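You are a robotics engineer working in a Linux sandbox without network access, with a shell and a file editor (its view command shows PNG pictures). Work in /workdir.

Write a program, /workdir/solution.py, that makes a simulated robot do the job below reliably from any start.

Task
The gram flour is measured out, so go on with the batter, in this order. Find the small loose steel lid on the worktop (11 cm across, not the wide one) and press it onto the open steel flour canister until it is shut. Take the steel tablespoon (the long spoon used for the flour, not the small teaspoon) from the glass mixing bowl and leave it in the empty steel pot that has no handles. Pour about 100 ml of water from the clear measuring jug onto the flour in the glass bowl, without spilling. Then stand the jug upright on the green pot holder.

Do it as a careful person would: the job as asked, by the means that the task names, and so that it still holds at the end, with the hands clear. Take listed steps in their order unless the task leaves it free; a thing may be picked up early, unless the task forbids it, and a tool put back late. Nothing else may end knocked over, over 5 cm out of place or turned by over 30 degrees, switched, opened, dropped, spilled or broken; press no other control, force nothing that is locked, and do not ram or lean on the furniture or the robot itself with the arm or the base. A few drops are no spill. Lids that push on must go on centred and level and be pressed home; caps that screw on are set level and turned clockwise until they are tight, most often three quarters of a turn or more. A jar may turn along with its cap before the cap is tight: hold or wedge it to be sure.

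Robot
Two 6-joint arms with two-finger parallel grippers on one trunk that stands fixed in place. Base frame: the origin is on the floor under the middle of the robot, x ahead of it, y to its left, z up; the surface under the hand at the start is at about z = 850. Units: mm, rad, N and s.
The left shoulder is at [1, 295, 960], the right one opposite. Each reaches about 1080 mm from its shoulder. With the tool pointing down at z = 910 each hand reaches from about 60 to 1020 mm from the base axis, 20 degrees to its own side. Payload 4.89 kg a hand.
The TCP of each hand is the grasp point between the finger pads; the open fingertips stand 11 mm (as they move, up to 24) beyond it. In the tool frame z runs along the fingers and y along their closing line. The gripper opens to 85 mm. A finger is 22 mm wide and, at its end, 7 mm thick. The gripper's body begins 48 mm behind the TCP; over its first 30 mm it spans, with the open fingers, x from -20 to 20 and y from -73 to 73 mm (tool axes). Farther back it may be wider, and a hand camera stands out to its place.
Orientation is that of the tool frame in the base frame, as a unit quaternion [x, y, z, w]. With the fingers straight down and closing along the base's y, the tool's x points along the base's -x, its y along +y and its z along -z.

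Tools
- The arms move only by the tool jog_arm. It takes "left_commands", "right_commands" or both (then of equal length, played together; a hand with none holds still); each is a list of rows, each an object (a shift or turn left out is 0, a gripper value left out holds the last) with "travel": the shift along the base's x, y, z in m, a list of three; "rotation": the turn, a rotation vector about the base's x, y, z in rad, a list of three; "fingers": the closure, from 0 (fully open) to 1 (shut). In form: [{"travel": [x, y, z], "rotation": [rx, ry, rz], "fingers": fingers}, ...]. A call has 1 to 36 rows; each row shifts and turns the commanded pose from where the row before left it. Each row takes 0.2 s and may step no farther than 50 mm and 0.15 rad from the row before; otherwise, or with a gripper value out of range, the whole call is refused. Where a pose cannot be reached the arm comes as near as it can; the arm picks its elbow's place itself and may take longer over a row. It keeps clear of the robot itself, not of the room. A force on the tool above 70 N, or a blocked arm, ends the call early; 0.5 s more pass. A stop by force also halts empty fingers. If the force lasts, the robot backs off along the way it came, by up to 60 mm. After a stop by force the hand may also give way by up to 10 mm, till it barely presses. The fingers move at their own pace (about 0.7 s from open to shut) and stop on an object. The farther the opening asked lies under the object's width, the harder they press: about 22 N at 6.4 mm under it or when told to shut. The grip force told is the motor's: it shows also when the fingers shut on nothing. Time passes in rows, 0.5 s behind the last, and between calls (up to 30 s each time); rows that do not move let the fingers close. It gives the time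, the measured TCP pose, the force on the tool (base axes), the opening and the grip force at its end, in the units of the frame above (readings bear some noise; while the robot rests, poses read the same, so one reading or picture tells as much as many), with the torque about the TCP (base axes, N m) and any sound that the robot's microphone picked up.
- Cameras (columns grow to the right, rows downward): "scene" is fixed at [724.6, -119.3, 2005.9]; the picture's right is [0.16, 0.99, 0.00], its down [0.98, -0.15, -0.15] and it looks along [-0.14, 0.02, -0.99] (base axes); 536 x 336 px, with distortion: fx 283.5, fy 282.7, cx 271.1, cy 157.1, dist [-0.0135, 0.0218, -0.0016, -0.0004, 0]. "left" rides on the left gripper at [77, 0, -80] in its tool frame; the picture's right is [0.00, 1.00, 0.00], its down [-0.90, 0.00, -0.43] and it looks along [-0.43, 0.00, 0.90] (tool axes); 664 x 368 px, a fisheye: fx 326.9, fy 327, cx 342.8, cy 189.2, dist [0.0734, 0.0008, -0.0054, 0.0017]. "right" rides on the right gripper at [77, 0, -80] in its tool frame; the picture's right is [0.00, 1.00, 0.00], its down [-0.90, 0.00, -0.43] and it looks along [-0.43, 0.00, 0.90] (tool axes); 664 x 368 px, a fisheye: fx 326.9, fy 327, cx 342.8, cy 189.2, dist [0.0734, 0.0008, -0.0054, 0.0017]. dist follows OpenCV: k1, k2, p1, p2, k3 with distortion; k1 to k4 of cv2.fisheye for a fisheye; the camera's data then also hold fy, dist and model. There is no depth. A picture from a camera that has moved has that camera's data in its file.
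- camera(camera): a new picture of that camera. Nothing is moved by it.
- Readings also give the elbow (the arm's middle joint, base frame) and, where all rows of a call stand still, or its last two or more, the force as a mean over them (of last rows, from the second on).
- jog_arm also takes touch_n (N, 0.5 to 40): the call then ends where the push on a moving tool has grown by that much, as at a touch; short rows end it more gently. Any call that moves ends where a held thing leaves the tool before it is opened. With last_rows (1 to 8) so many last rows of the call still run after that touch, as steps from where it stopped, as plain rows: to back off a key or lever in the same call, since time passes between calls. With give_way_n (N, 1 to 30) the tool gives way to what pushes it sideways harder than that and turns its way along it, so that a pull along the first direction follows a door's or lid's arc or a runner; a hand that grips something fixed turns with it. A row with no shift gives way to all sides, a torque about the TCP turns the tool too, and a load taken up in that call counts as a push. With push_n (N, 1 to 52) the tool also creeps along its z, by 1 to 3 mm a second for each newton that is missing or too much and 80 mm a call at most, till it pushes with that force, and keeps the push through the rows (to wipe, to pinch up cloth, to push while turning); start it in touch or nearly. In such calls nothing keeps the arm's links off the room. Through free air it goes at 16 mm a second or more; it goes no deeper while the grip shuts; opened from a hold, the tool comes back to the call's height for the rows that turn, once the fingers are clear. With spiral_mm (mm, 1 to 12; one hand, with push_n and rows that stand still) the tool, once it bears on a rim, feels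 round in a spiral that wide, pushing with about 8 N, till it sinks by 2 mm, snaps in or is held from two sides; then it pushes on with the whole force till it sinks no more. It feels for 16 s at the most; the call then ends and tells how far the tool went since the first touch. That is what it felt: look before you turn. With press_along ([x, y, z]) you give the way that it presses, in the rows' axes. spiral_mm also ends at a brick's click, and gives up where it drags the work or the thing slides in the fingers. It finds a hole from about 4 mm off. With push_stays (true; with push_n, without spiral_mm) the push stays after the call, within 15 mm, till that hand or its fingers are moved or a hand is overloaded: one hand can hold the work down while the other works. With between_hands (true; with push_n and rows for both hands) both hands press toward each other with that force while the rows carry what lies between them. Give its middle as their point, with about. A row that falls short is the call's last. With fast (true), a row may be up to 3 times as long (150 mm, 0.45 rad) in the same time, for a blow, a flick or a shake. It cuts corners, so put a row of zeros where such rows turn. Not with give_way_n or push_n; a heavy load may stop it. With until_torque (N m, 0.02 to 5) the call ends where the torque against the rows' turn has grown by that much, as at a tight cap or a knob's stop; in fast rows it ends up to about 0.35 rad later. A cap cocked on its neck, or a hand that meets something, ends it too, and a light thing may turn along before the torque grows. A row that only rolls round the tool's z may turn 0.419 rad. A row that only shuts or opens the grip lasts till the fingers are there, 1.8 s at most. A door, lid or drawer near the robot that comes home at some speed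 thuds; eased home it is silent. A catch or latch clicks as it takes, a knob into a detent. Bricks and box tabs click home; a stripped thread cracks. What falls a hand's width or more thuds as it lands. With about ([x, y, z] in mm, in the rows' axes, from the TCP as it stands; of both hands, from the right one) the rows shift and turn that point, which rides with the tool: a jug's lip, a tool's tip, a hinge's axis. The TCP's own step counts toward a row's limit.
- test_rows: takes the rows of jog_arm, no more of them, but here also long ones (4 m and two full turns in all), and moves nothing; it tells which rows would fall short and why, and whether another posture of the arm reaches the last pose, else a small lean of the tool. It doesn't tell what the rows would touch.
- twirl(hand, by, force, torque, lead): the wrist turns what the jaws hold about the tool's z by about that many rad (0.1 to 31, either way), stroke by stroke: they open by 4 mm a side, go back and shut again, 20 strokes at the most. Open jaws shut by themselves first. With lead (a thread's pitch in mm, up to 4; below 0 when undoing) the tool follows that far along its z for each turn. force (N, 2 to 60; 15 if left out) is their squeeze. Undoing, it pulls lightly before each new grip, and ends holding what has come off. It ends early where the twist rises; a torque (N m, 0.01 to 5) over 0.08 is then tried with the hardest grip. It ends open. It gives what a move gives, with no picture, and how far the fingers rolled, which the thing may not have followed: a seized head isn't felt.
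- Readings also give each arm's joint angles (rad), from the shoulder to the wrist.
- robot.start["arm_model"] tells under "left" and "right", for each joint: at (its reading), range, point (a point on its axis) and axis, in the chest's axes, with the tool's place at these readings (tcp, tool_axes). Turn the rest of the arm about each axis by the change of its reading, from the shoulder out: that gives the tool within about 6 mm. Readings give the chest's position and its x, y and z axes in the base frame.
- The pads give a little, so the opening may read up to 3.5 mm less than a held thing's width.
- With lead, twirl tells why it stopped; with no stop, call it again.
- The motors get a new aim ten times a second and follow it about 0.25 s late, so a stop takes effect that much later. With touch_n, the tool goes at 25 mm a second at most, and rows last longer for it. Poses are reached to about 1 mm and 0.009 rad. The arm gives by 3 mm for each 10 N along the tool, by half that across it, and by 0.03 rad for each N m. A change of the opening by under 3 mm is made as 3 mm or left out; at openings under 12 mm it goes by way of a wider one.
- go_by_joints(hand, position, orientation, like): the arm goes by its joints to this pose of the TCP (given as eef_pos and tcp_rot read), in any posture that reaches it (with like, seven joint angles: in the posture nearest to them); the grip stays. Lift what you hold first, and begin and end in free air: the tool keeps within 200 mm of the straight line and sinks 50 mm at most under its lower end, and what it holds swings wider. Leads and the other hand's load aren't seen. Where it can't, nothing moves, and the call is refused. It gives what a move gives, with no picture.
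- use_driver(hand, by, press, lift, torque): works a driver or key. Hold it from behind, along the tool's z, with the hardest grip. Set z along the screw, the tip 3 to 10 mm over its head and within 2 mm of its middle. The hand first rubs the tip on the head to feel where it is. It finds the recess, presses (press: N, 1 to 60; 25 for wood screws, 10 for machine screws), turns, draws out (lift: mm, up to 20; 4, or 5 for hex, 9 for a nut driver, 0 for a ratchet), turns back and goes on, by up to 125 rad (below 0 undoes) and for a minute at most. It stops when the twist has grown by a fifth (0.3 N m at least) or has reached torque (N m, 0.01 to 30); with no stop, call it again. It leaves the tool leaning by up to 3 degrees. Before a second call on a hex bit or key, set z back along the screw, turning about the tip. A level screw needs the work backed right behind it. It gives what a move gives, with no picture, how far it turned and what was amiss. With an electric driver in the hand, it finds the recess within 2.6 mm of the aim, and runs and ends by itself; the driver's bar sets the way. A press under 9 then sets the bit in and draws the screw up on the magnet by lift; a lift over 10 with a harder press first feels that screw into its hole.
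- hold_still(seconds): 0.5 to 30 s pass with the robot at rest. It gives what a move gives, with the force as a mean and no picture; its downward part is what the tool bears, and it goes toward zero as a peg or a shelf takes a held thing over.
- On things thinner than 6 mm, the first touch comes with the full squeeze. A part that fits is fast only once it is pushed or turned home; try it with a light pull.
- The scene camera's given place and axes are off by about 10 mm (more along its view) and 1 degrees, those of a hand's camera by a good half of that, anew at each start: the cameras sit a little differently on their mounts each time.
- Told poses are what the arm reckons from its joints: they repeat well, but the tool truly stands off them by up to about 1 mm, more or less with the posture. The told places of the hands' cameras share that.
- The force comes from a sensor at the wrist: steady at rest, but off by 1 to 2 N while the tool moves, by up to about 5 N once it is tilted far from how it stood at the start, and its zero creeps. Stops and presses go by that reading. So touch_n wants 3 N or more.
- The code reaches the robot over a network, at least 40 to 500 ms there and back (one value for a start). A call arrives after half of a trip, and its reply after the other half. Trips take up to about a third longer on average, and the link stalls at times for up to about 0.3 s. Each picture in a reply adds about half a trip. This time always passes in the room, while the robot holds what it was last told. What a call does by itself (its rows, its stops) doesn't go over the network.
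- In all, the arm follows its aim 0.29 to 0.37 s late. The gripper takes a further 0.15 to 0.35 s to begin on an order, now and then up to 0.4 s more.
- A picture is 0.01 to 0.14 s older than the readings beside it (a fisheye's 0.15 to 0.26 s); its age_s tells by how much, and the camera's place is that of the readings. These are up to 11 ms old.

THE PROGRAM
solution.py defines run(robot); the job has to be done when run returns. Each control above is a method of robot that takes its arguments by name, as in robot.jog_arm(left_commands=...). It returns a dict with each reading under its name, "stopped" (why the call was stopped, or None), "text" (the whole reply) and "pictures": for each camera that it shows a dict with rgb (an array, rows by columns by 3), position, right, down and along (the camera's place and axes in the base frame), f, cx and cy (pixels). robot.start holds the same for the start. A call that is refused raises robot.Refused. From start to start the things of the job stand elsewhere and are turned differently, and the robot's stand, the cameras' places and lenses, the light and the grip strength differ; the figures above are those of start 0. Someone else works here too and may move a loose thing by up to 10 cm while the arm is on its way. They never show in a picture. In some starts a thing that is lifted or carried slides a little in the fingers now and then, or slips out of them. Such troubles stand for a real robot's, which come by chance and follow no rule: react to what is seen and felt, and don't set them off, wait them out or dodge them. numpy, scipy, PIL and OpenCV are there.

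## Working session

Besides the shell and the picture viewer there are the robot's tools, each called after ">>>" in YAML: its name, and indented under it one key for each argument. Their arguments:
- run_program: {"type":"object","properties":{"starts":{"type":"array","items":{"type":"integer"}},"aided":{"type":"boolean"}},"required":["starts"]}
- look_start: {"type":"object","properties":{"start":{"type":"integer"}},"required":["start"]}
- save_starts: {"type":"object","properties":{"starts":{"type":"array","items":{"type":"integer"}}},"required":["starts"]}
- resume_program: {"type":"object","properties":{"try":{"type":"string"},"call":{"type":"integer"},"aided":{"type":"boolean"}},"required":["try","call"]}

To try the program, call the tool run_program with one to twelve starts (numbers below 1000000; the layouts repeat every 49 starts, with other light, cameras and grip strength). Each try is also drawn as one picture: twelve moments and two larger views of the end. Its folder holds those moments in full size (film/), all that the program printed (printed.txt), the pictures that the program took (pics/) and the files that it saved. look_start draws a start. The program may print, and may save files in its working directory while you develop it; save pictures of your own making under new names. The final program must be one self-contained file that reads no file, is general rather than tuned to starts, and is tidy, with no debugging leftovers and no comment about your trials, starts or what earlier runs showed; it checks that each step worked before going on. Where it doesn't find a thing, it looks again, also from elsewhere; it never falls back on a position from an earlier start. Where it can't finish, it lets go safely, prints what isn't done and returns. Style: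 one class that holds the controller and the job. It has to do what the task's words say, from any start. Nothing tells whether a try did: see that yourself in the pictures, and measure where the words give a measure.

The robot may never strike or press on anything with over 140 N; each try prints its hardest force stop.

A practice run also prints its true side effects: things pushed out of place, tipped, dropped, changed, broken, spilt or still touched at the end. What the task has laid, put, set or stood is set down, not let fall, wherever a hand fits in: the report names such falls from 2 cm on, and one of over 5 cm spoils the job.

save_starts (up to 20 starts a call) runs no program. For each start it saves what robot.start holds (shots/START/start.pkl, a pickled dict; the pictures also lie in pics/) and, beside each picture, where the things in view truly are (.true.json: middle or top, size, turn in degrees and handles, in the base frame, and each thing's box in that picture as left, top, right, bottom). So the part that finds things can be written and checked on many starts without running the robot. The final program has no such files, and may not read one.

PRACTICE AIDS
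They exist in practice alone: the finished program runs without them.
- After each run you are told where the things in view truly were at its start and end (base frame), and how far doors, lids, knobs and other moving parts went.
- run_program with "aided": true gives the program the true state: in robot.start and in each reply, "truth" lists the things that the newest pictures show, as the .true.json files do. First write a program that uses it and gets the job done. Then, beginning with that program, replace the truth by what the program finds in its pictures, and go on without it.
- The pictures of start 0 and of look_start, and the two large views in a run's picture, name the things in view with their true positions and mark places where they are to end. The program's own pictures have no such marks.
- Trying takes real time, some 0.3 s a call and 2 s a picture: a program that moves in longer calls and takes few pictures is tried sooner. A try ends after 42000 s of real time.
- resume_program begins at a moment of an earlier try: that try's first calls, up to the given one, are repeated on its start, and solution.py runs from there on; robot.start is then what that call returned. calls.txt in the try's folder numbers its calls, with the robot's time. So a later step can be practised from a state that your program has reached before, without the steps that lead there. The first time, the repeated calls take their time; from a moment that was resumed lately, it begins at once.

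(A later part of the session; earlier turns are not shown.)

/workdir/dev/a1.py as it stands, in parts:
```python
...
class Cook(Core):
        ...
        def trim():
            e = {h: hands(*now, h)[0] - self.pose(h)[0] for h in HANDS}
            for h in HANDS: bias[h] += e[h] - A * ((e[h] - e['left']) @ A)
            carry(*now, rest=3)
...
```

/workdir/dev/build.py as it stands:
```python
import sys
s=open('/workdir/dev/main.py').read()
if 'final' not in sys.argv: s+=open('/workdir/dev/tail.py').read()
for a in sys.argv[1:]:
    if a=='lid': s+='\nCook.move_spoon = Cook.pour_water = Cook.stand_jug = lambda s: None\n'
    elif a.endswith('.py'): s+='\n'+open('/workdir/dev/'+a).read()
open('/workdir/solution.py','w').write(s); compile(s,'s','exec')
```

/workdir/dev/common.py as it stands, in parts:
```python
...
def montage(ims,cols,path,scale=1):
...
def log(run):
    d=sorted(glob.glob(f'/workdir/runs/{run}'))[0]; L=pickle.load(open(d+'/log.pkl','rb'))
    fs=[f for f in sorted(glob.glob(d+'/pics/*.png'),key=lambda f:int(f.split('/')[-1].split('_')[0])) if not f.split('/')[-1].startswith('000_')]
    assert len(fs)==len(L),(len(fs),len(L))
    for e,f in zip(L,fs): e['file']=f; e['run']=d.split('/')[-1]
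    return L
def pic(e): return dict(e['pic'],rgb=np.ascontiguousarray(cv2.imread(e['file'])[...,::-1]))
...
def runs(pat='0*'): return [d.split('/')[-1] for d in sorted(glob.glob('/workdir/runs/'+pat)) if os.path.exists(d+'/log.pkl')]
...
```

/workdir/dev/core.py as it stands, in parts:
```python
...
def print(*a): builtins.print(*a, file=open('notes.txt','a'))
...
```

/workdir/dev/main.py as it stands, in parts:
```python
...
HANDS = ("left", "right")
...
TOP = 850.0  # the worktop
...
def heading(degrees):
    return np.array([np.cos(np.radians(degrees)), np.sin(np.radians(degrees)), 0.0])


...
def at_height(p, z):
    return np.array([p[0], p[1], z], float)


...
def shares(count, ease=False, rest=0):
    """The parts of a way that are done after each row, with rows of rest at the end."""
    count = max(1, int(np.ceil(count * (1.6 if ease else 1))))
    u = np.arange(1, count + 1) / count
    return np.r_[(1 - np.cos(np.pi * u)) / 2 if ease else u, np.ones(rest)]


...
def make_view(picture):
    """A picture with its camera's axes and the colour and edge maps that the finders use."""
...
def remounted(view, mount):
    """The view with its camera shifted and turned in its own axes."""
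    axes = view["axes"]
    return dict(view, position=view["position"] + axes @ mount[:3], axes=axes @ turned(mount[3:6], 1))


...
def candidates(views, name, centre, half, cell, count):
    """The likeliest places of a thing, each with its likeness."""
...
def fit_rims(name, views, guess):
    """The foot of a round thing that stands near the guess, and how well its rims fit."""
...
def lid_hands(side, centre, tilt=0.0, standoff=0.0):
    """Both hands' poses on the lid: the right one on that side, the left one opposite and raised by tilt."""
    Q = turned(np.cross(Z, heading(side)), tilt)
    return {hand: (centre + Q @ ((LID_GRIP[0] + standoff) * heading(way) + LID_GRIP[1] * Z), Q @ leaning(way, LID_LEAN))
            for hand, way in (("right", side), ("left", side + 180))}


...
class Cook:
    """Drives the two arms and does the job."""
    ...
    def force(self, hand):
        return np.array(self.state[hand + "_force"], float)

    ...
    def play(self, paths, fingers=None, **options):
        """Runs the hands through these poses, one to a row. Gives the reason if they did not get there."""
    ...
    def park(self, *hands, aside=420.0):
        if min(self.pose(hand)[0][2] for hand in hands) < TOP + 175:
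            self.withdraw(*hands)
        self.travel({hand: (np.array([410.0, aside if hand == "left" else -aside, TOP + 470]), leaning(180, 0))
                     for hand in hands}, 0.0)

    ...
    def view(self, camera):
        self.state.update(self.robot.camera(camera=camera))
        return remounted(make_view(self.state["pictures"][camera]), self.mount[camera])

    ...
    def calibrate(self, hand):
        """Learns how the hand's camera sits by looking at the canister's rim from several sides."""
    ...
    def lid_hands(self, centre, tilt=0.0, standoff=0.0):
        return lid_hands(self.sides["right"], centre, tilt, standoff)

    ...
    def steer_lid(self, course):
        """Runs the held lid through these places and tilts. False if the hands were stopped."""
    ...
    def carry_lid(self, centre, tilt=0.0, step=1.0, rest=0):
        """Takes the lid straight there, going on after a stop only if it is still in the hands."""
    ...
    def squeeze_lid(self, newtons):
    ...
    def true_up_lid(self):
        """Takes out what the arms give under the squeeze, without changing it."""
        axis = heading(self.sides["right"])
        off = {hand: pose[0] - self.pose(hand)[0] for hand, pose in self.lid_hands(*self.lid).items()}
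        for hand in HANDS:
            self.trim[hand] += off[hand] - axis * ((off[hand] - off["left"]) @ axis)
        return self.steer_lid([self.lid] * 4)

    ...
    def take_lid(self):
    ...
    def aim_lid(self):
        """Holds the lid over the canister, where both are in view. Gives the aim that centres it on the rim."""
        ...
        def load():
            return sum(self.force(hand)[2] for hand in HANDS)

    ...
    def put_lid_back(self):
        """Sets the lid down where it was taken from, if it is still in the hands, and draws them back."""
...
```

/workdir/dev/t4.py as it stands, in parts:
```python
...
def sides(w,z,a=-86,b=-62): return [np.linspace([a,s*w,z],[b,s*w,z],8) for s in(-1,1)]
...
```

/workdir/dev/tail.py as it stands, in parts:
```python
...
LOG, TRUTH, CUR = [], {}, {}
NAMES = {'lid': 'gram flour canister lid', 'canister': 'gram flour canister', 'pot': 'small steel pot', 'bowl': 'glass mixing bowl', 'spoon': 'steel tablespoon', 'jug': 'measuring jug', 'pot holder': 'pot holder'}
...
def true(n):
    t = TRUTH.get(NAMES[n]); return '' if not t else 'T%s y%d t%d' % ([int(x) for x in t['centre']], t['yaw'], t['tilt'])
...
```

```bash
cd /workdir/runs; sed -n '/press_lid #/,$p' 033_start61/notes.txt | cut -c1-150; echo; sed -n '/> pour /,$p' 033_start97/notes.txt | cut -c1-150 | head -30; tail -22 033_start97/held.txt | cut -c1-160; echo; cat 033_start65/held.txt | tail -32 | cut -c1-160
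```

```text
  167 > press_lid #26  = None   
  170   spot #27 (pot holder) = [ 363.5 -278.8  850. ]   
  172   spot #28 (pot holder) = [ 363.5 -278.8  850. ]   
  176   spot #29 (pot) = None   
  180   spot #30 (pot) = [428.2 -60.2 850. ]   
  182   spot #31 (pot) = [428.5 -60.8 850. ]   
  186   spot #32 (bowl) = [900.8 -80.  850. ]   
  188   spot #33 (bowl) = [900.6 -80.4 850. ]   
  195   spot_handle #36  = [ 792.9 -150.   960.4  206.7   27.4]   
  216 > take_spoon #37  = 0  w16.3 
  222   spot #38 (pot) = [427.7 -62.6 850. ]   
  225 touch lay_spoon/set_down  z 1320.1 947.4 w16.7
  238   spot #39 (pot) = [428.2 -60.5 850. ]   
  240   spot #40 (pot) = [428.1 -60.5 850. ]   
  246   spot_handle #42  = [ 333.5 -114.8  960.5 -151.1   25.6]   
  246 > lay_spoon #42  = True  w84.7 
  250   spot #43 (bowl) = [900.6 -80.3 850. ]   
  252   spot #44 (bowl) = [900.7 -80.4 850. ]   
  257   spot #45 (jug) = None   
  260   spot #46 (jug) = [408.2 -73.3 850. ]   
  262   spot #47 (jug) = [415.5 -78.9 850. ]   
  264   spot #48 (jug) = [407.5 -76.1 850. ]   
  266   spot #49 (jug) = [415.7 -78.8 850. ]   
  268   spot #50 (jug) = [416.2 -79.6 850. ]   
  275   fit_jug #53  = ([415.7 -80.6 850.6] 127.25 0.33)   
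  279   spot #54 (jug) = [412.3 -80.6 850. ]   
  280   spot #55 (jug) = [407.4 -73.9 850. ]   
  282   spot #56 (jug) = [406.6 -72.1 850. ]   
  289   fit_jug #59  = ([406.4 -72.  852. ] 33.45 0.33)   
  293   spot #60 (jug) = [406.5 -73.4 850. ]   
  295   spot #61 (jug) = [412.2 -80.  850. ]   
  297   spot #62 (jug) = [407.7 -73.1 850. ]   
  299   spot #63 (jug) = [407.6 -71.6 850. ]   
  305   fit_jug #66  = ([407.1 -71.9 854.4] 30.43 0.37)   

  366 > pour #56 ([ 903.1 -130.3  850. ] 62.39) = True  w31.9 
  369   spot #57 (jug) = [ 769.  -311.2  850. ]   
  371   spot #58 (jug) = [ 768.8 -312.2  850. ]   
  377   fit_jug #61  = ([ 768.4 -312.3  849.6] 273.30 0.76)   
  377   water_in_jug #61  = 305.20   
  381   spot #62 (pot holder) = [ 395.8 -402.2  850. ]   
  383   spot #63 (pot holder) = [ 397.  -402.2  850. ]   
  391   fit_jug #64  = ([ 767.3 -311.5  849.7] -86.50 0.84)   
  398 > take_jug #64  = True  w4.8 
  412   spot #65 (pot holder) = [ 353.2 -402.2  850. ]   
  426 > shift_jug #65 ([ 397.  -402.2  862. ]) = None  w37.9 
  430   spot #66 (pot holder) = [ 399.5 -402.2  850. ]   
  432   spot #67 (pot holder) = [ 399.5 -402.2  850. ]   
  435   spot #68 (jug) = [ 351.1 -404.3  862. ]   
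  437   spot #69 (jug) = [ 351.3 -404.7  862. ]   
  439   spot #70 (jug) = [ 351.  -404.2  862. ]   
  441   spot #71 (jug) = [ 350.7 -404.   862. ]   
  444 SHORT right 61 stand_jug/locate_jug/look/travel [ 255.1 -426.3 1112.3]
  446 SHORT right 101 stand_jug/locate_jug/look/travel [ 290.1 -326.7 1112.3]
  446   fit_jug #74  = ([ 352.1 -404.   859.7] 275.48 0.76)   
  446   water_in_jug #74  = None   
  449 SHORT right 64 stand_jug/shift_jug/take_jug/travel [ 288.3 -381.4 1101.5]
  450 SHORT right 112 stand_jug/shift_jug/take_jug/settle [ 292.9 -383.  1046.7]
  451 SHORT right 112 stand_jug/shift_jug/take_jug/settle [ 292.9 -383.  1046.7]
  451   fit_jug #75  = ([ 350.1 -403.3  861.8] -84.57 0.78)   
  452 SHORT right 185 stand_jug/shift_jug/take_jug [ 299.3 -385.3  972. ]
  453 > take_jug #75  = False  w37.2 
  453 > shift_jug #75 ([ 399.5 -402.2  862. ]) = None  w37.2 
  455   spot #76 (pot holder) = [ 399.5 -402.2  850. ]   
  457   spot #77 (pot holder) = [ 399.5 -402.2  850. ]   
  283 pour_water/shift_jug/carry_along [ 725.6 -272.1  988.6] w 4.1 F [ 0.   0.  -6.4] T [0.24, 0.18, -0.03]
  286 pour_water/shift_jug/set_down [ 725.2 -272.1  963.4] w 4.1 F [-0.3 -0.3 -5.2] T [0.33, 0.15, 0.02]
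  287 pour_water/shift_jug/set_down [ 725.2 -272.1  963.4] w 4.1 F [-0.7 -0.6 -5.7] T [0.36, 0.08, 0.02]
  315 pour_water/pour/take_jug/grip [ 735.8 -268.1  967.1] w 7.9 F [-1.3  1.2  0. ] T [0.27, 0.04, 0.01]
  320 r_water/pour/carry_jug/carry/carry_along [ 736.  -268.4 1081.4] w 7.9 F [-1.2  0.6 -6.9] T [0.25, -0.14, -0.02]
  327 r_water/pour/carry_jug/carry/carry_along [ 831.3    4.5 1110.8] w 7.9 F [-0.5  1.  -7.5] T [0.13, -0.1, -0.08]
  329 r_water/pour/carry_jug/carry/carry_along [ 864.6   -3.1 1088.5] w 7.9 F [-1.   1.  -5.9] T [0.04, 0.03, -0.1]
  332 r_water/pour/carry_jug/carry/carry_along [ 888.1  -13.9 1072.4] w 7.9 F [-1.   2.  -6.7] T [0.06, -0.03, -0.19]
  342 pour_water/pour/carry_along [ 884.9  -34.6 1070.9] w 7.9 F [ 0.1  0.9 -6.2] T [0.18, 0.02, 0.0]
  344 pour_water/pour/carry/carry_along [ 888.6  -13.4 1072.4] w 7.9 F [-0.9  1.2 -6.2] T [0.17, -0.06, -0.12]
  346 pour_water/pour/carry/carry_along [ 864.8   -2.4 1088.5] w 7.9 F [-1.3  1.5 -6.2] T [0.14, -0.13, -0.17]
  348 pour_water/pour/carry/carry_along [ 831.7    4.5 1110.6] w 7.9 F [-0.5  1.  -5.7] T [0.14, -0.06, -0.06]
  355 pour_water/pour/carry/carry_along [ 736.6 -267.5 1081.7] w 6.5 F [-1.   1.7 -6.1] T [0.05, -0.05, -0.11]
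  357 pour_water/pour/carry/carry_along [ 736.4 -267.5 1011.5] w 6.5 F [-1.2  1.3 -6. ] T [0.1, -0.09, -0.05]
  361 pour_water/pour/set_down [ 736.1 -268.   975.8] w 6.5 F [-1.2  0.7 -4.5] T [0.16, -0.13, -0.02]
  362 pour_water/pour/set_down [ 735.6 -267.5  975.6] w 6.5 F [-1.3  1.3 -3.3] T [0.11, 0.1, -0.06]
  398 stand_jug/shift_jug/take_jug/grip [ 716.8 -291.8  960.4] w 4.8 F [-0.8 -0.4 -0.7] T [0.09, 0.04, 0.01]
  402 ug/shift_jug/carry_jug/carry/carry_along [ 716.7 -292.3 1070.7] w 4.8 F [-1.  -0.4 -5.4] T [0.14, 0.11, -0.01]
  412 stand_jug/shift_jug/carry_along [ 345.5 -381.9 1083.2] w 4.8 F [-1.   0.1 -5. ] T [0.05, 0.1, 0.01]
  414 stand_jug/shift_jug/carry/carry_along [ 301.3 -381.4 1083. ] w 4.8 F [-1.3  0.1 -4.2] T [0.07, 0.06, 0.0]
  417 stand_jug/shift_jug/carry/carry_along [ 301.4 -381.3 1018.2] w 4.8 F [-1.4  0.  -4.1] T [0.08, 0.03, 0.01]
  421 stand_jug/shift_jug/set_down [ 301.3 -381.6  971.8] w 4.3 F [-0.9 -0.8 -1. ] T [0.1, -0.02, 0.0]

  197 take_spoon/grip [ 909.1 -144.6  949.9] w 16.5 F [-0.4 -0.6  0.4] T [0.07, -0.09, -0.01]
  199 take_spoon/carry/carry_along [ 898.3 -150.3  964.6] w 16.5 F [ 0.1 -0.1 -0.1] T [-0.02, 0.03, 0.0]
  202 take_spoon/carry/carry_along [ 869.  -164.9 1039.5] w 16.5 F [ 0.7  0.7 -0.3] T [-0.12, 0.1, -0.03]
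  204 take_spoon/carry/carry_along [ 793.6 -203.9 1130.2] w 16.5 F [1.1 0.6 0.1] T [-0.1, 0.18, -0.01]
  207 lay_spoon/travel [ 376.  -150.3 1129.5] w 15.8 F [ 0.7 -0.3  0.2] T [0.02, 0.12, -0.03]
  208 lay_spoon/settle [ 375.  -148.8 1130.4] w 15.8 F [ 0.9 -0.2 -1. ] T [0.02, 0.13, -0.01]
  210 lay_spoon/settle [ 375.6 -149.8 1129.8] w 15.8 F [ 0.4  0.1 -0.7] T [-0.04, 0.09, -0.02]
  213 lay_spoon/carry/carry_along [ 375.6 -149.4 1014.7] w 15.8 F [ 0.7  0.6 -0.4] T [-0.1, 0.1, 0.01]
  215 lay_spoon/set_down [ 376.6 -149.2 1001.5] w 3.3 F [ 0.7  0.3 -0.1] T [-0.03, 0.02, -0.02]
  259 pour_water/shift_jug/take_jug/grip [ 855.2 -299.1  960.1] w 5.3 F [0.4 0.8 0.5] T [-0.14, -0.02, 0.02]
  261 er/shift_jug/carry_jug/carry/carry_along [ 855.5 -299.3  988.3] w 5.0 F [ 0.2  0.5 -5.8] T [-0.32, -0.16, 0.0]
  274 pour_water/shift_jug/carry_along [ 805.8 -238.2  988.3] w 4.0 F [-0.1  0.1 -5.2] T [0.13, 0.21, -0.01]
  277 pour_water/shift_jug/set_down [ 805.6 -238.5  964.7] w 4.0 F [ 0.7 -0.2 -4.2] T [0.15, 0.28, 0.0]
  278 pour_water/shift_jug/set_down [ 805.7 -238.   964.7] w 4.0 F [ 0.7 -0.1 -4. ] T [0.02, 0.35, -0.02]
  308 pour_water/pour/take_jug/grip [ 848.1 -212.9  967.6] w 7.9 F [-0.2 -0.1  1.9] T [0.23, -0.04, 0.0]
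  312 r_water/pour/carry_jug/carry/carry_along [ 848.8 -213.4 1081.2] w 7.9 F [-1.   0.4 -5.8] T [0.24, -0.18, -0.03]
  319 r_water/pour/carry_jug/carry/carry_along [ 930.3   55.2 1110.9] w 7.3 F [ 0.   0.  -3.8] T [-0.02, 0.2, 0.01]
  321 r_water/pour/carry_jug/carry/carry_along [ 963.5   47.1 1088.6] w 7.3 F [-0.4  0.3 -4.4] T [-0.07, 0.13, -0.03]
  324 r_water/pour/carry_jug/carry/carry_along [ 986.4   37.2 1072.6] w 7.3 F [-0.2  0.5 -3.5] T [-0.25, 0.23, -0.03]
  334 pour_water/pour/carry_along [ 983.5   15.4 1071.1] w 7.3 F [-0.4  0.7 -3.6] T [-0.18, 0.07, -0.06]
  336 pour_water/pour/carry/carry_along [ 987.8   36.6 1073.2] w 7.3 F [-1.2  0.  -2.5] T [-0.18, 0.09, -0.1]
  338 pour_water/pour/carry/carry_along [ 964.2   47.3 1088. ] w 7.3 F [-0.5 -0.1 -3.1] T [-0.04, 0.09, -0.02]
  340 pour_water/pour/carry/carry_along [ 930.6   55.6 1110.9] w 7.3 F [ 0.5 -0.1 -3.5] T [0.05, 0.15, 0.06]
  346 pour_water/pour/carry/carry_along [ 849.4 -213.  1081.7] w 5.0 F [-0.8  0.6 -4.2] T [0.14, -0.03, -0.06]
  355 pour_water/pour/set_down [ 849.4 -213.2  976.4] w 5.0 F [-0.7  0.3 -1.5] T [0.1, 0.01, 0.0]
  356 pour_water/pour/set_down [ 849.  -213.1  976.4] w 5.0 F [-0.3  0.2 -2. ] T [0.15, -0.02, 0.03]
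  389 stand_jug/shift_jug/take_jug/grip [ 825.4 -245.7  960.3] w 5.3 F [0.  0.3 0.9] T [-0.02, 0.24, -0.01]
  394 ug/shift_jug/carry_jug/carry/carry_along [ 825.4 -245.9 1070.9] w 5.3 F [ 0.  -0.9 -4.6] T [0.12, 0.2, -0.01]
  404 stand_jug/shift_jug/carry_along [ 415.4 -286.  1082.6] w 5.3 F [ 0.3  0.  -3.9] T [0.02, 0.26, 0.02]
  407 stand_jug/shift_jug/carry/carry_along [ 415.1 -286.4 1017.5] w 5.3 F [ 0.8 -0.3 -3.2] T [0.05, 0.35, 0.0]
  411 stand_jug/shift_jug/set_down [ 415.1 -285.7  970.5] w 5.3 F [ 0.5 -0.4 -2.9] T [-0.09, 0.19, -0.03]
```

```bash
cd /workdir/dev; cat > k5.py <<'E'
from common import *
import main as M
L=log('033_start61')
print([ (i,e['tag']) for i,e in enumerate(L) if e['cam']=='scene'])
sc=M.make_view(pic(L[0]))
for n in ('jug','pot'): print(n,M.candidates([sc],n,(680,30,850),480,3.0,5))
ims=[pic(L[i])['rgb'] for i in (0,45,29,46)]
montage(ims,2,'/tmp/a.png')
v=M.remounted(M.make_view(pic(L[45])),L[45]['mount']); print(L[45]['pic']['position'])
L=log('033_start97'); ims=[pic(L[i])['rgb'] for i in (63,65,67,69)]
montage(ims,2,'/tmp/b.png')
E
python3 k5.py
```

```text
[(0, 'calibrate/find/survey')]
jug [(np.float32(1.1366299), array([449., 327., 850.])), (np.float32(0.8152169), array([410., -45., 850.])), (np.float32(0.7882862), array([347., 144., 850.])), (np.float32(0.77313024), array([710., 168., 850.])), (np.float32(0.72039783), array([860., 147., 850.]))]
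pot [(np.float32(1.9969845), array([ 788., -417.,  850.])), (np.float32(1.6641848), array([440., -39., 850.])), (np.float32(1.0804404), array([ 500., -426.,  850.])), (np.float32(0.8881962), array([803., 510., 850.])), (np.float32(0.82356876), array([869., 132., 850.]))]
[ 382.3  200.8 1261.4]
```

View /tmp/a.png

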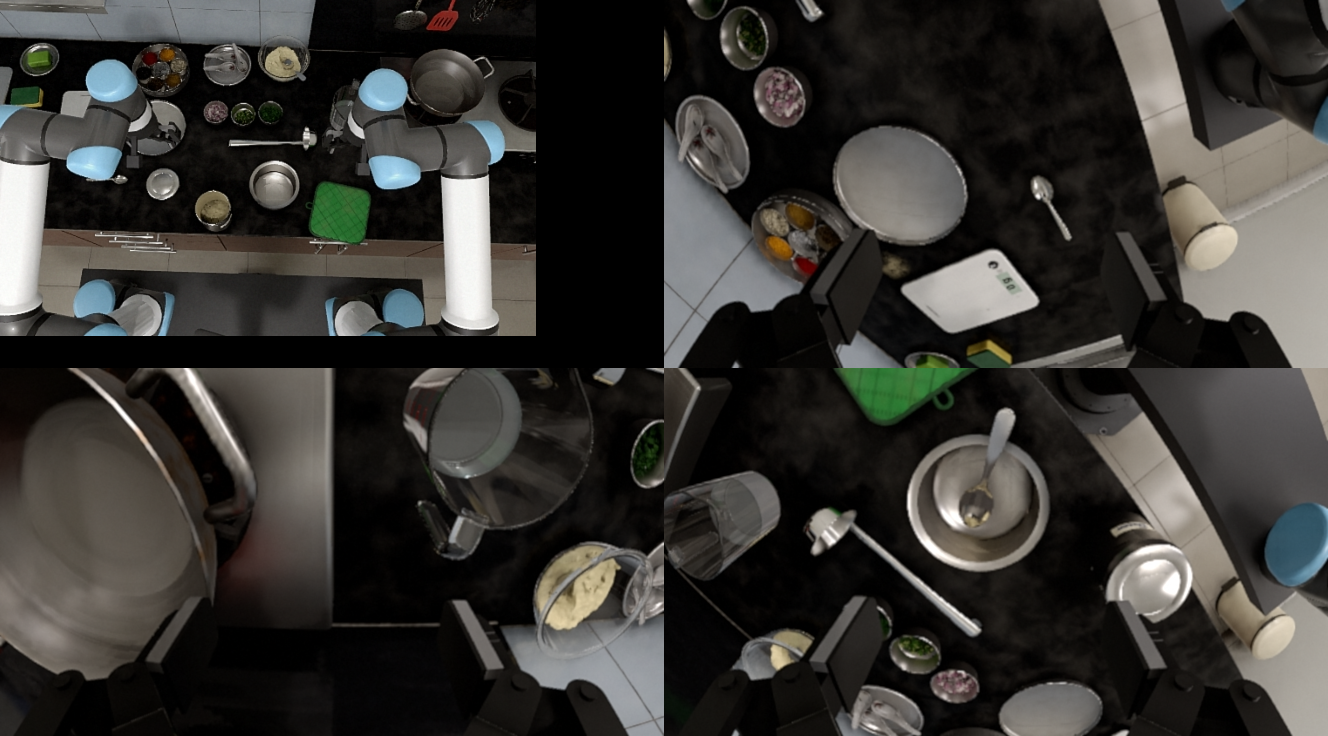

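View /tmp/b.png

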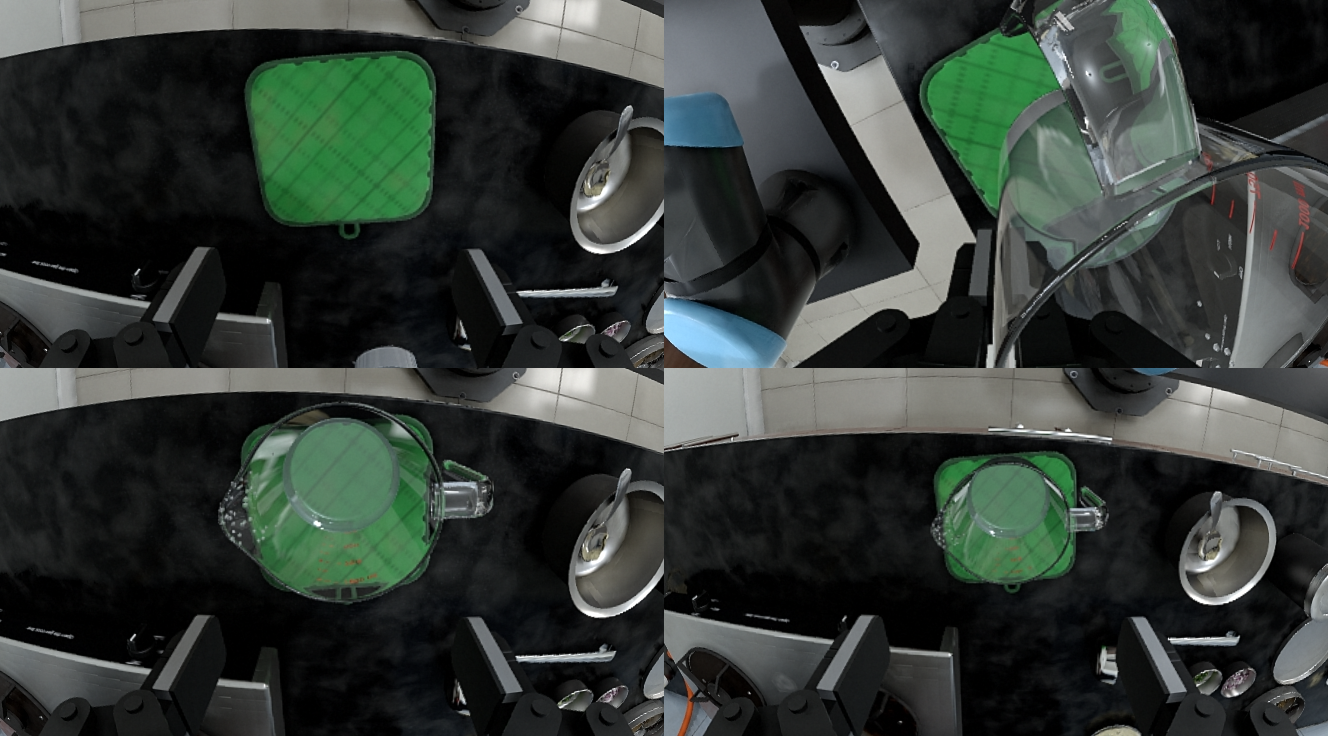

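```bash
cd /workdir/dev; cat > k6.py <<'E'
from common import *
import main as M, pickle
P={}
for r in runs('02[2-9]*')+runs('03*'):
    L=pickle.load(open('/workdir/runs/'+r+'/log.pkl','rb'))
    for e in L:
        if e['cam']=='scene': P[r.split('start')[1]]=(e['pic']['position'],e['pic']['along'],e['pic']['f']); break
for k in sorted(P,key=int): print(k,P[k][0].round(),P[k][1].round(2),round(P[k][2]),end=' | ')
L=log('033_start58')
ims=[pic(L[i])['rgb'] for i in (23,24,33,34,53,54)]
montage(ims,2,'/tmp/a.png')
L=log('033_start97')
for i in range(69,78): print('\n',i,L[i]['read']['right_eef_pos'],L[i]['read']['right_joint angles'],L[i]['read']['right_elbow'],end='')
E
python3 k6.py; grep -n "" ../runs/033_start97/calls.txt | sed -n 228,240p | cut -c1-200; sed -n 1,60p kin.py
```

```text
2 [ 657.  160. 1914.] [-0.1  -0.29 -0.95] 369 | 5 [ 712.  -76. 1952.] [-0.12  0.03 -0.99] 279 | 6 [ 633. -117. 1998.] [-0.11  0.02 -0.99] 289 | 9 [ 826. -279. 1946.] [-0.24  0.17 -0.96] 287 | 11 [ 842. -266. 1929.] [-0.31  0.14 -0.94] 266 | 14 [ 720.  -45. 1990.] [-0.11 -0.01 -0.99] 298 | 15 [ 687.  276. 1902.] [-0.03 -0.32 -0.95] 372 | 16 [ 748.  113. 1988.] [-0.22 -0.19 -0.96] 366 | 17 [ 833. -252. 1916.] [-0.33  0.12 -0.94] 262 | 19 [ 699. -455. 1939.] [-0.09  0.36 -0.93] 345 | 20 [ 682. -236. 2321.] [-0.15  0.07 -0.99] 376 | 21 [ 660.  238. 1910.] [-0.17 -0.37 -0.91] 378 | 22 [ 779. -360. 1926.] [-0.27  0.27 -0.92] 293 | 23 [ 720. -227. 2035.] [-0.22  0.06 -0.97] 249 | 24 [ 649.   64. 2319.] [-0.14 -0.14 -0.98] 471 | 25 [ 261.   44. 1910.] [ 0.22 -0.17 -0.96] 290 | 26 [ 448.  -48. 1964.] [ 0.   -0.06 -1.  ] 384 | 27 [ 777. -277. 1940.] [-0.23  0.07 -0.97] 264 | 28 [ 824.  -37. 1953.] [-0.27 -0.08 -0.96] 301 | 29 [ 463. -109. 1984.] [ 0.    0.03 -1.  ] 240 | 30 [ 754. -300. 1941.]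 [-0.14  0.32 -0.94] 338 | 31 [ 121.  282. 2278.] [ 0.24 -0.24 -0.94] 364 | 32 [ 832.  -80. 1980.] [-0.24 -0.02 -0.97] 303 | 33 [ 496.  234. 1950.] [-0.01 -0.24 -0.97] 372 | 34 [ 848.   53. 1929.] [-0.34 -0.15 -0.93] 313 | 35 [ 550.   43. 2002.] [-0.07 -0.15 -0.99] 370 | 36 [ 869. -180. 1991.] [-0.3   0.1  -0.95] 255 | 37 [ 470.  -72. 1991.] [ 0.1   0.03 -0.99] 257 | 38 [ 563.  203. 1976.] [-0.02 -0.18 -0.98] 352 | 39 [ 837. -305. 1928.] [-0.29  0.18 -0.94] 304 | 40 [ 837. -132. 1946.] [-0.18 -0.   -0.98] 304 | 41 [ 936. -105. 2282.] [-0.27  0.05 -0.96] 385 | 42 [ 719.  -62. 2009.] [-0.07 -0.   -1.  ] 309 | 43 [ 253. -103. 1921.] [ 0.27  0.03 -0.96] 303 | 44 [ 834. -358. 2289.] [-0.26  0.14 -0.96] 343 | 45 [ 533.   30. 1977.] [-0.08 -0.16 -0.98] 351 | 46 [ 669. -388. 1937.] [-0.1   0.33 -0.94] 390 | 47 [ 756.   -7. 2010.] [-0.19 -0.11 -0.98] 341 | 48 [ 314.  -69. 1934.] [ 0.13 -0.11 -0.99] 274 | 53 [ 756. -450. 2292.] [-0.1   0.28 -0.95] 419 | 58 [ 779.   18. 1970.] [-0.21 -0.1  -0.97] 304 | 61 [  55.  -35. 2247.] [ 0.34  0.   -0.94] 428 | 65 [ 713. -418. 1926.] [-0.06  0.36 -0.93] 366 | 67 [ 765.  277. 1911.] [-0.29 -0.36 -0.89] 397 | 70 [ 583.   87. 1961.] [-0.1  -0.23 -0.97] 372 | 76 [ 744. -346. 1940.] [-0.2   0.15 -0.97] 258 | 83 [ 747. -369. 1920.] [-0.22  0.29 -0.93] 311 | 85 [ 653.   62. 2023.] [-0.04 -0.04 -1.  ] 416 | 89 [ 789. -464. 1889.] [-0.2   0.31 -0.93] 305 | 92 [ 646. -349. 1952.] [-0.18  0.23 -0.95] 312 | 97 [ 666. -170. 1966.] [-0.19 -0.   -0.98] 257 | 
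 69 [320.6, -406.3, 1205.9] [-0.482, -0.607, 0.0, 1.817, 1.211, 1.576, -0.536] [-152.0, -302.1, 1308.9]
 70 [320.5, -406.4, 1206.9] [-0.49, -0.606, 0.0, 1.812, 1.204, 1.569, -0.545] [-150.1, -300.0, 1308.8]
 71 [319.7, -405.5, 1205.9] [-0.48, -0.609, 0.0, 1.817, 1.21, 1.576, -0.534] [-152.2, -302.0, 1308.9]
 72 [319.7, -405.5, 1205.9] [-0.48, -0.609, 0.0, 1.817, 1.21, 1.576, -0.534] [-152.2, -302.0, 1308.9]
 73 [289.0, -415.3, 1161.3] [-0.859, -0.894, 0.0, 2.035, 1.23, 1.395, -1.141] [-151.2, -165.1, 1225.9]
 74 [289.0, -415.2, 1160.5] [-0.843, -0.897, 0.0, 2.04, 1.246, 1.403, -1.108] [-155.9, -168.1, 1225.0]
 75 [288.9, -411.8, 1154.7] [-0.813, -0.902, 0.0, 2.059, 1.267, 1.414, -0.904] [-164.2, -172.9, 1223.0]
 76 [368.6, -403.6, 1099.7] [-0.398, -0.524, 0.0, 2.058, 1.531, 1.567, -0.45] [-133.0, -330.9, 1328.0]
 77 [368.5, -404.8, 1100.9] [-0.394, -0.524, 0.0, 2.056, 1.532, 1.576, -0.447] [-134.1, -332.0, 1328.1]228:228 444.4 s jog_arm
229:229 444.6 s camera
230:230 445.8 s jog_arm
231:231 446.1 s camera
232:232 448.6 s jog_arm
233:233 449.6 s jog_arm
234:234 450.7 s jog_arm
235:235 450.9 s camera
236:236 452.2 s jog_arm
237:237 453.3 s jog_arm
238:238 455.2 s jog_arm
239:239 455.4 s camera
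240:240 457.1 s jog_arm
import numpy as np
Z=np.array([0,0,1.]); S=np.diag([1,-1,1.])
def ik(hand,p,R):
    if hand=='left':
        k=ik('right',S@p,S@R@S)
        for n in ('elbow','w1','w2','l','n','e'): k[n]=S@k[n]
        return k
    base=np.array([60,-420,960.]); z=R[:,2]; W=p-241.8*z; d=W-base
    r=max(np.hypot(d[0],d[1]),140)
    az=np.arctan2(d[1],d[0])-np.arcsin(133.6/r)
    e=np.array([np.cos(az),np.sin(az),0]); n=np.array([-e[1],e[0],0])
    l=np.cross(z,n); sn=np.linalg.norm(l); l=l/max(sn,1e-9)
    W1=W-99.8*l-133.6*n
    a,h=(W1-base)@e,W1[2]-960; D=np.hypot(a,h)
    c=np.clip((425**2+D*D-392.2**2)/(2*425*D),-1,1); up=np.arctan2(h,a)+np.arccos(c)
    E=base+425*(np.cos(up)*e+np.sin(up)*Z); f=W1-E
    q2=np.pi/2-up; q4=np.arctan2(f@e,f[2])-q2; q5=q2+q4+np.pi/2-(np.arctan2(-l[2],l@e)+np.pi/2)
    q7=np.arctan2(l@R[:,1],-l@R[:,0])
    return dict(elbow=E,w1=W1,w2=W,D=D,sn=sn,l=l,n=n,e=e,q=np.array([az,q2,q4,q5,np.arccos(z@n),q7]))
if __name__=='__main__':
    from common import *
    for run,n in (('012','tilt50'),('012','gripped'),('012','bowl'),('011','tilt52'),('011','rim')):
        r=load(run,n)['read']
        for h in ('right','left'):
            print(ik(h,np.array(r[h+'_eef_pos']),Rot.from_quat(r[h+'_tcp_rot']).as_matrix())['q'],r[h+'_joint angles'])
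```

View /tmp/a.png

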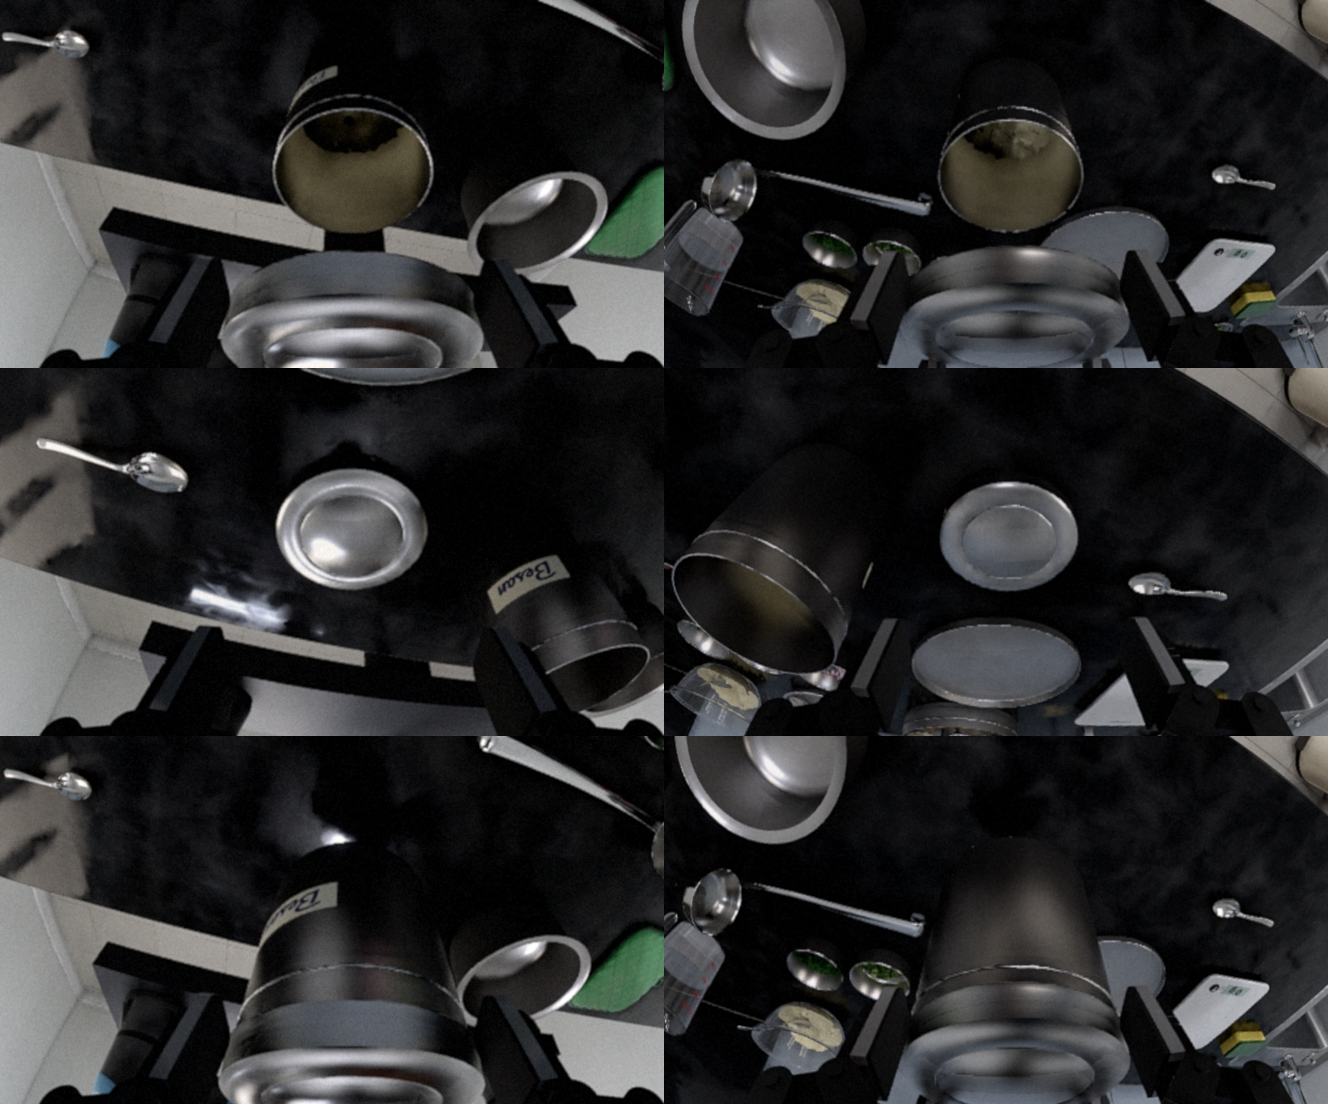

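```bash
cd /workdir/dev; cat > k7.py <<'E'
from common import *
import main as M
for r in runs('033*')+runs('030*'):
    L=log(r)
    for i,e in enumerate(L):
        if e['tag']=='take_lid' and e['cam']=='left' and e['read']['left_eef_pos'][2]>980:
            V=[M.remounted(M.make_view(pic(L[j])),L[j]['mount']) for j in (i,i+1)]
            s,p=M.candidates(V,'lid',e['at']['lid'],30,1.25,1)[0]; pl,q=M.fit_rims('lid',V,p)
            print(r,i,round(s,2),round(q,2),pl-e['at']['lid'],[round(M.candidates([v],'lid',e['at']['lid'],30,1.25,1)[0][0],2) for v in V])
E
python3 k7.py
cat > x4.py <<'E'
def close_canister(self):
    self.calibrate("right"); self.park("right"); self.calibrate("left")
    k = 0
    def out(*a): builtins.print(*a, file=open('trials.txt', 'a'))
    def loads(): return np.array([self.force(h)[2] for h in HANDS])
    def can(): return TRUTH[NAMES['canister']]
    for j in range(5):
        if k >= 9: break
        if not self.take_lid(): self.put_lid_back(); self.park('right'); continue
        axis = heading(self.sides["right"]); across = np.cross(Z, axis)
        self.carry_lid(at_height(self.lid[0], TOP + 145), step=15)
        while k < 9:
            rim = self.aim_lid()
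            if rim is None: out('AIM NONE', true('canister'), true('lid')); break
            tilt0, d0, d1, g0, g1, n = [(8, 3.5, 5, 2, 11, 30), (8, 5.5, 6, 4, 13, 30), (10, 4.5, 5, 3, 15, 34)][k % 3]
            k += 1
            c0 = np.array(can()['centre'], float); l0 = np.array(TRUTH[NAMES['lid']]['centre'], float) - 9 * Z
            err = l0 - self.lid[0] + rim - at_height(c0, 975)
            def hooked(drawn, tilt=tilt0, depth=d0):
                return rim + drawn * heading(self.sides["left"]) + (52 * np.sin(np.radians(tilt)) - depth) * Z, tilt
            self.carry_lid(*hooked(-7, 0, -20), step=12); self.carry_lid(*hooked(-7, depth=-6), step=2.5, rest=3); self.true_up_lid()
            free = loads()
            def st():
                t = can(); l = TRUTH[NAMES['lid']]; rel = np.array(l['centre']) - t['centre']
                return '%4.1f %4.1f c%d/%.0f/%.0f y%d l%d r%.0f,%.0f,%.0f' % (*(loads() - free), t['tilt'], -(np.array(t['centre']) - c0) @ axis, (np.array(t['centre']) - c0) @ across, t['yaw'], l['tilt'], rel @ axis, rel @ across, rel[2])
            self.carry_lid(*hooked(-7), step=1.5); self.carry_lid(*hooked(g0), rest=2)
            s = [st()]
            self.steer_lid([hooked(g0 + (g1 - g0) * u, tilt0 * (1 - u), d0 + (d1 - d0) * u) for u in shares(n, rest=2)])
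            s.append(st())
            ok = (loads() - free).sum() < 4
            if not ok:
                for h in HANDS: self.view(h)
                s.append('#%d' % (len(LOG) - 1))
                # twist about the vertical while pressed
                for tw in (4, -4, 0):
                    base = dict(self.sides); poses = [lid_hands(base['right'] + self.tw + (tw - self.tw) * u, *self.lid) for u in shares(6, rest=2)]
                    self.play({h: [(p[h][0] + self.trim[h], p[h][1]) for p in poses] for h in HANDS}); self.tw = tw
                    s.append('TW ' + st())
            ok2 = (loads() - free).sum() < 4
            out('V%d' % ((k - 1) % 3), 'OK  ' if ok else 'FAIL', 'err %4.1f %4.1f %4.1f' % (err @ axis, err @ across, err[2]), ' | '.join(s))
            if ok2: self.carry_lid(*hooked(0, 0, d1), rest=1)
            else: self.carry_lid(*hooked(g1, -3, -2), step=.7)
            self.at["canister"] = at_height(self.lid[0], TOP)
            self.carry_lid(self.lid[0] + 12 * Z, self.lid[1], step=1.5, rest=3)
            if can()['centre'][2] > 916:
                out('LIFTED', true('canister'), loads() - free); self.carry_lid(self.lid[0] - 10 * Z, 6, step=1.5); self.carry_lid(self.lid[0] + 25 * Z, 6, step=1.5); out('  then', true('canister'))
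            self.squeeze_lid(15)
        self.put_lid_back(); self.park('right')
Cook.close_canister = close_canister
Cook.tw = 0
E
python3 build.py lid x4.py
```

```text
033_start53 17 1.85 0.89 [ 0.56 -0.09  0.  ] [np.float32(1.8), np.float32(2.0)]
033_start58 17 1.99 0.6 [1.64 0.32 0.  ] [np.float32(2.04), np.float32(2.05)]
033_start58 33 1.99 0.54 [1.73 0.51 0.  ] [np.float32(2.04), np.float32(2.08)]
033_start58 39 1.99 0.52 [1.74 0.52 0.  ] [np.float32(2.05), np.float32(2.06)]
033_start58 45 2.0 0.57 [1.71 0.47 0.  ] [np.float32(2.05), np.float32(2.08)]
033_start58 61 2.0 0.55 [1.67 0.21 0.  ] [np.float32(2.03), np.float32(2.07)]
033_start61 17 1.81 0.61 [-1.82  1.72  0.  ] [np.float32(1.77), np.float32(1.95)]
033_start65 17 1.94 0.83 [-0.55 -0.42  0.  ] [np.float32(1.9), np.float32(2.0)]
033_start67 17 1.75 0.62 [-2.01 -0.15  0.  ] [np.float32(1.74), np.float32(1.84)]
033_start70 17 1.99 0.67 [-0.57 -0.62  0.  ] [np.float32(1.98), np.float32(2.03)]
033_start76 17 2.0 0.7 [-0.75  0.34  0.  ] [np.float32(2.0), np.float32(2.03)]
033_start83 17 1.92 0.79 [-1.52 -1.14  0.  ] [np.float32(1.87), np.float32(2.04)]
033_start85 17 1.81 0.9 [-0.33 -0.95  0.  ] [np.float32(1.73), np.float32(2.02)]
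033_start89 17 1.9 0.74 [-0.24 -0.83  0.  ] [np.float32(1.9), np.float32(1.94)]
033_start92 17 2.0 0.59 [0.81 1.75 0.  ] [np.float32(2.0), np.float32(2.09)]
033_start97 17 1.89 0.76 [ 0.26 -0.65  0.  ] [np.float32(1.91), np.float32(1.9)]
030_start11 17 2.01 0.65 [-1.35 -0.66  0.  ] [np.float32(2.0), np.float32(2.06)]
030_start20 17 2.0 0.85 [ 0.34 -0.9   0.  ] [np.float32(1.97), np.float32(2.04)]
030_start22 17 2.03 0.84 [0.48 0.39 0.  ] [np.float32(1.99), np.float32(2.09)]
030_start30 17 1.86 0.75 [0.74 0.25 0.  ] [np.float32(1.99), np.float32(1.79)]
030_start32 17 1.91 0.81 [ 0.35 -0.14  0.  ] [np.float32(1.9), np.float32(1.95)]
030_start36 17 1.97 0.8 [0.59 0.38 0.  ] [np.float32(2.01), np.float32(1.93)]
030_start37 17 1.87 0.66 [-0.42 -0.17  0.  ] [np.float32(1.85), np.float32(1.97)]
030_start44 17 1.87 0.7 [0.69 0.89 0.  ] [np.float32(1.79), np.float32(2.0)]
030_start45 17 1.95 0.75 [-0.04  0.55  0.  ] [np.float32(1.97), np.float32(1.98)]
030_start46 17 1.79 0.64 [-2.45 -0.5   0.  ] [np.float32(1.8), np.float32(1.89)]
030_start48 17 1.83 0.69 [-1.28  0.36  0.  ] [np.float32(1.89), np.float32(1.82)]
030_start48 35 1.83 0.67 [-1.06  0.2   0.  ] [np.float32(1.92), np.float32(1.79)]
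030_start9 17 2.08 0.72 [0.18 0.01 0.  ] [np.float32(2.08), np.float32(2.1)]
```

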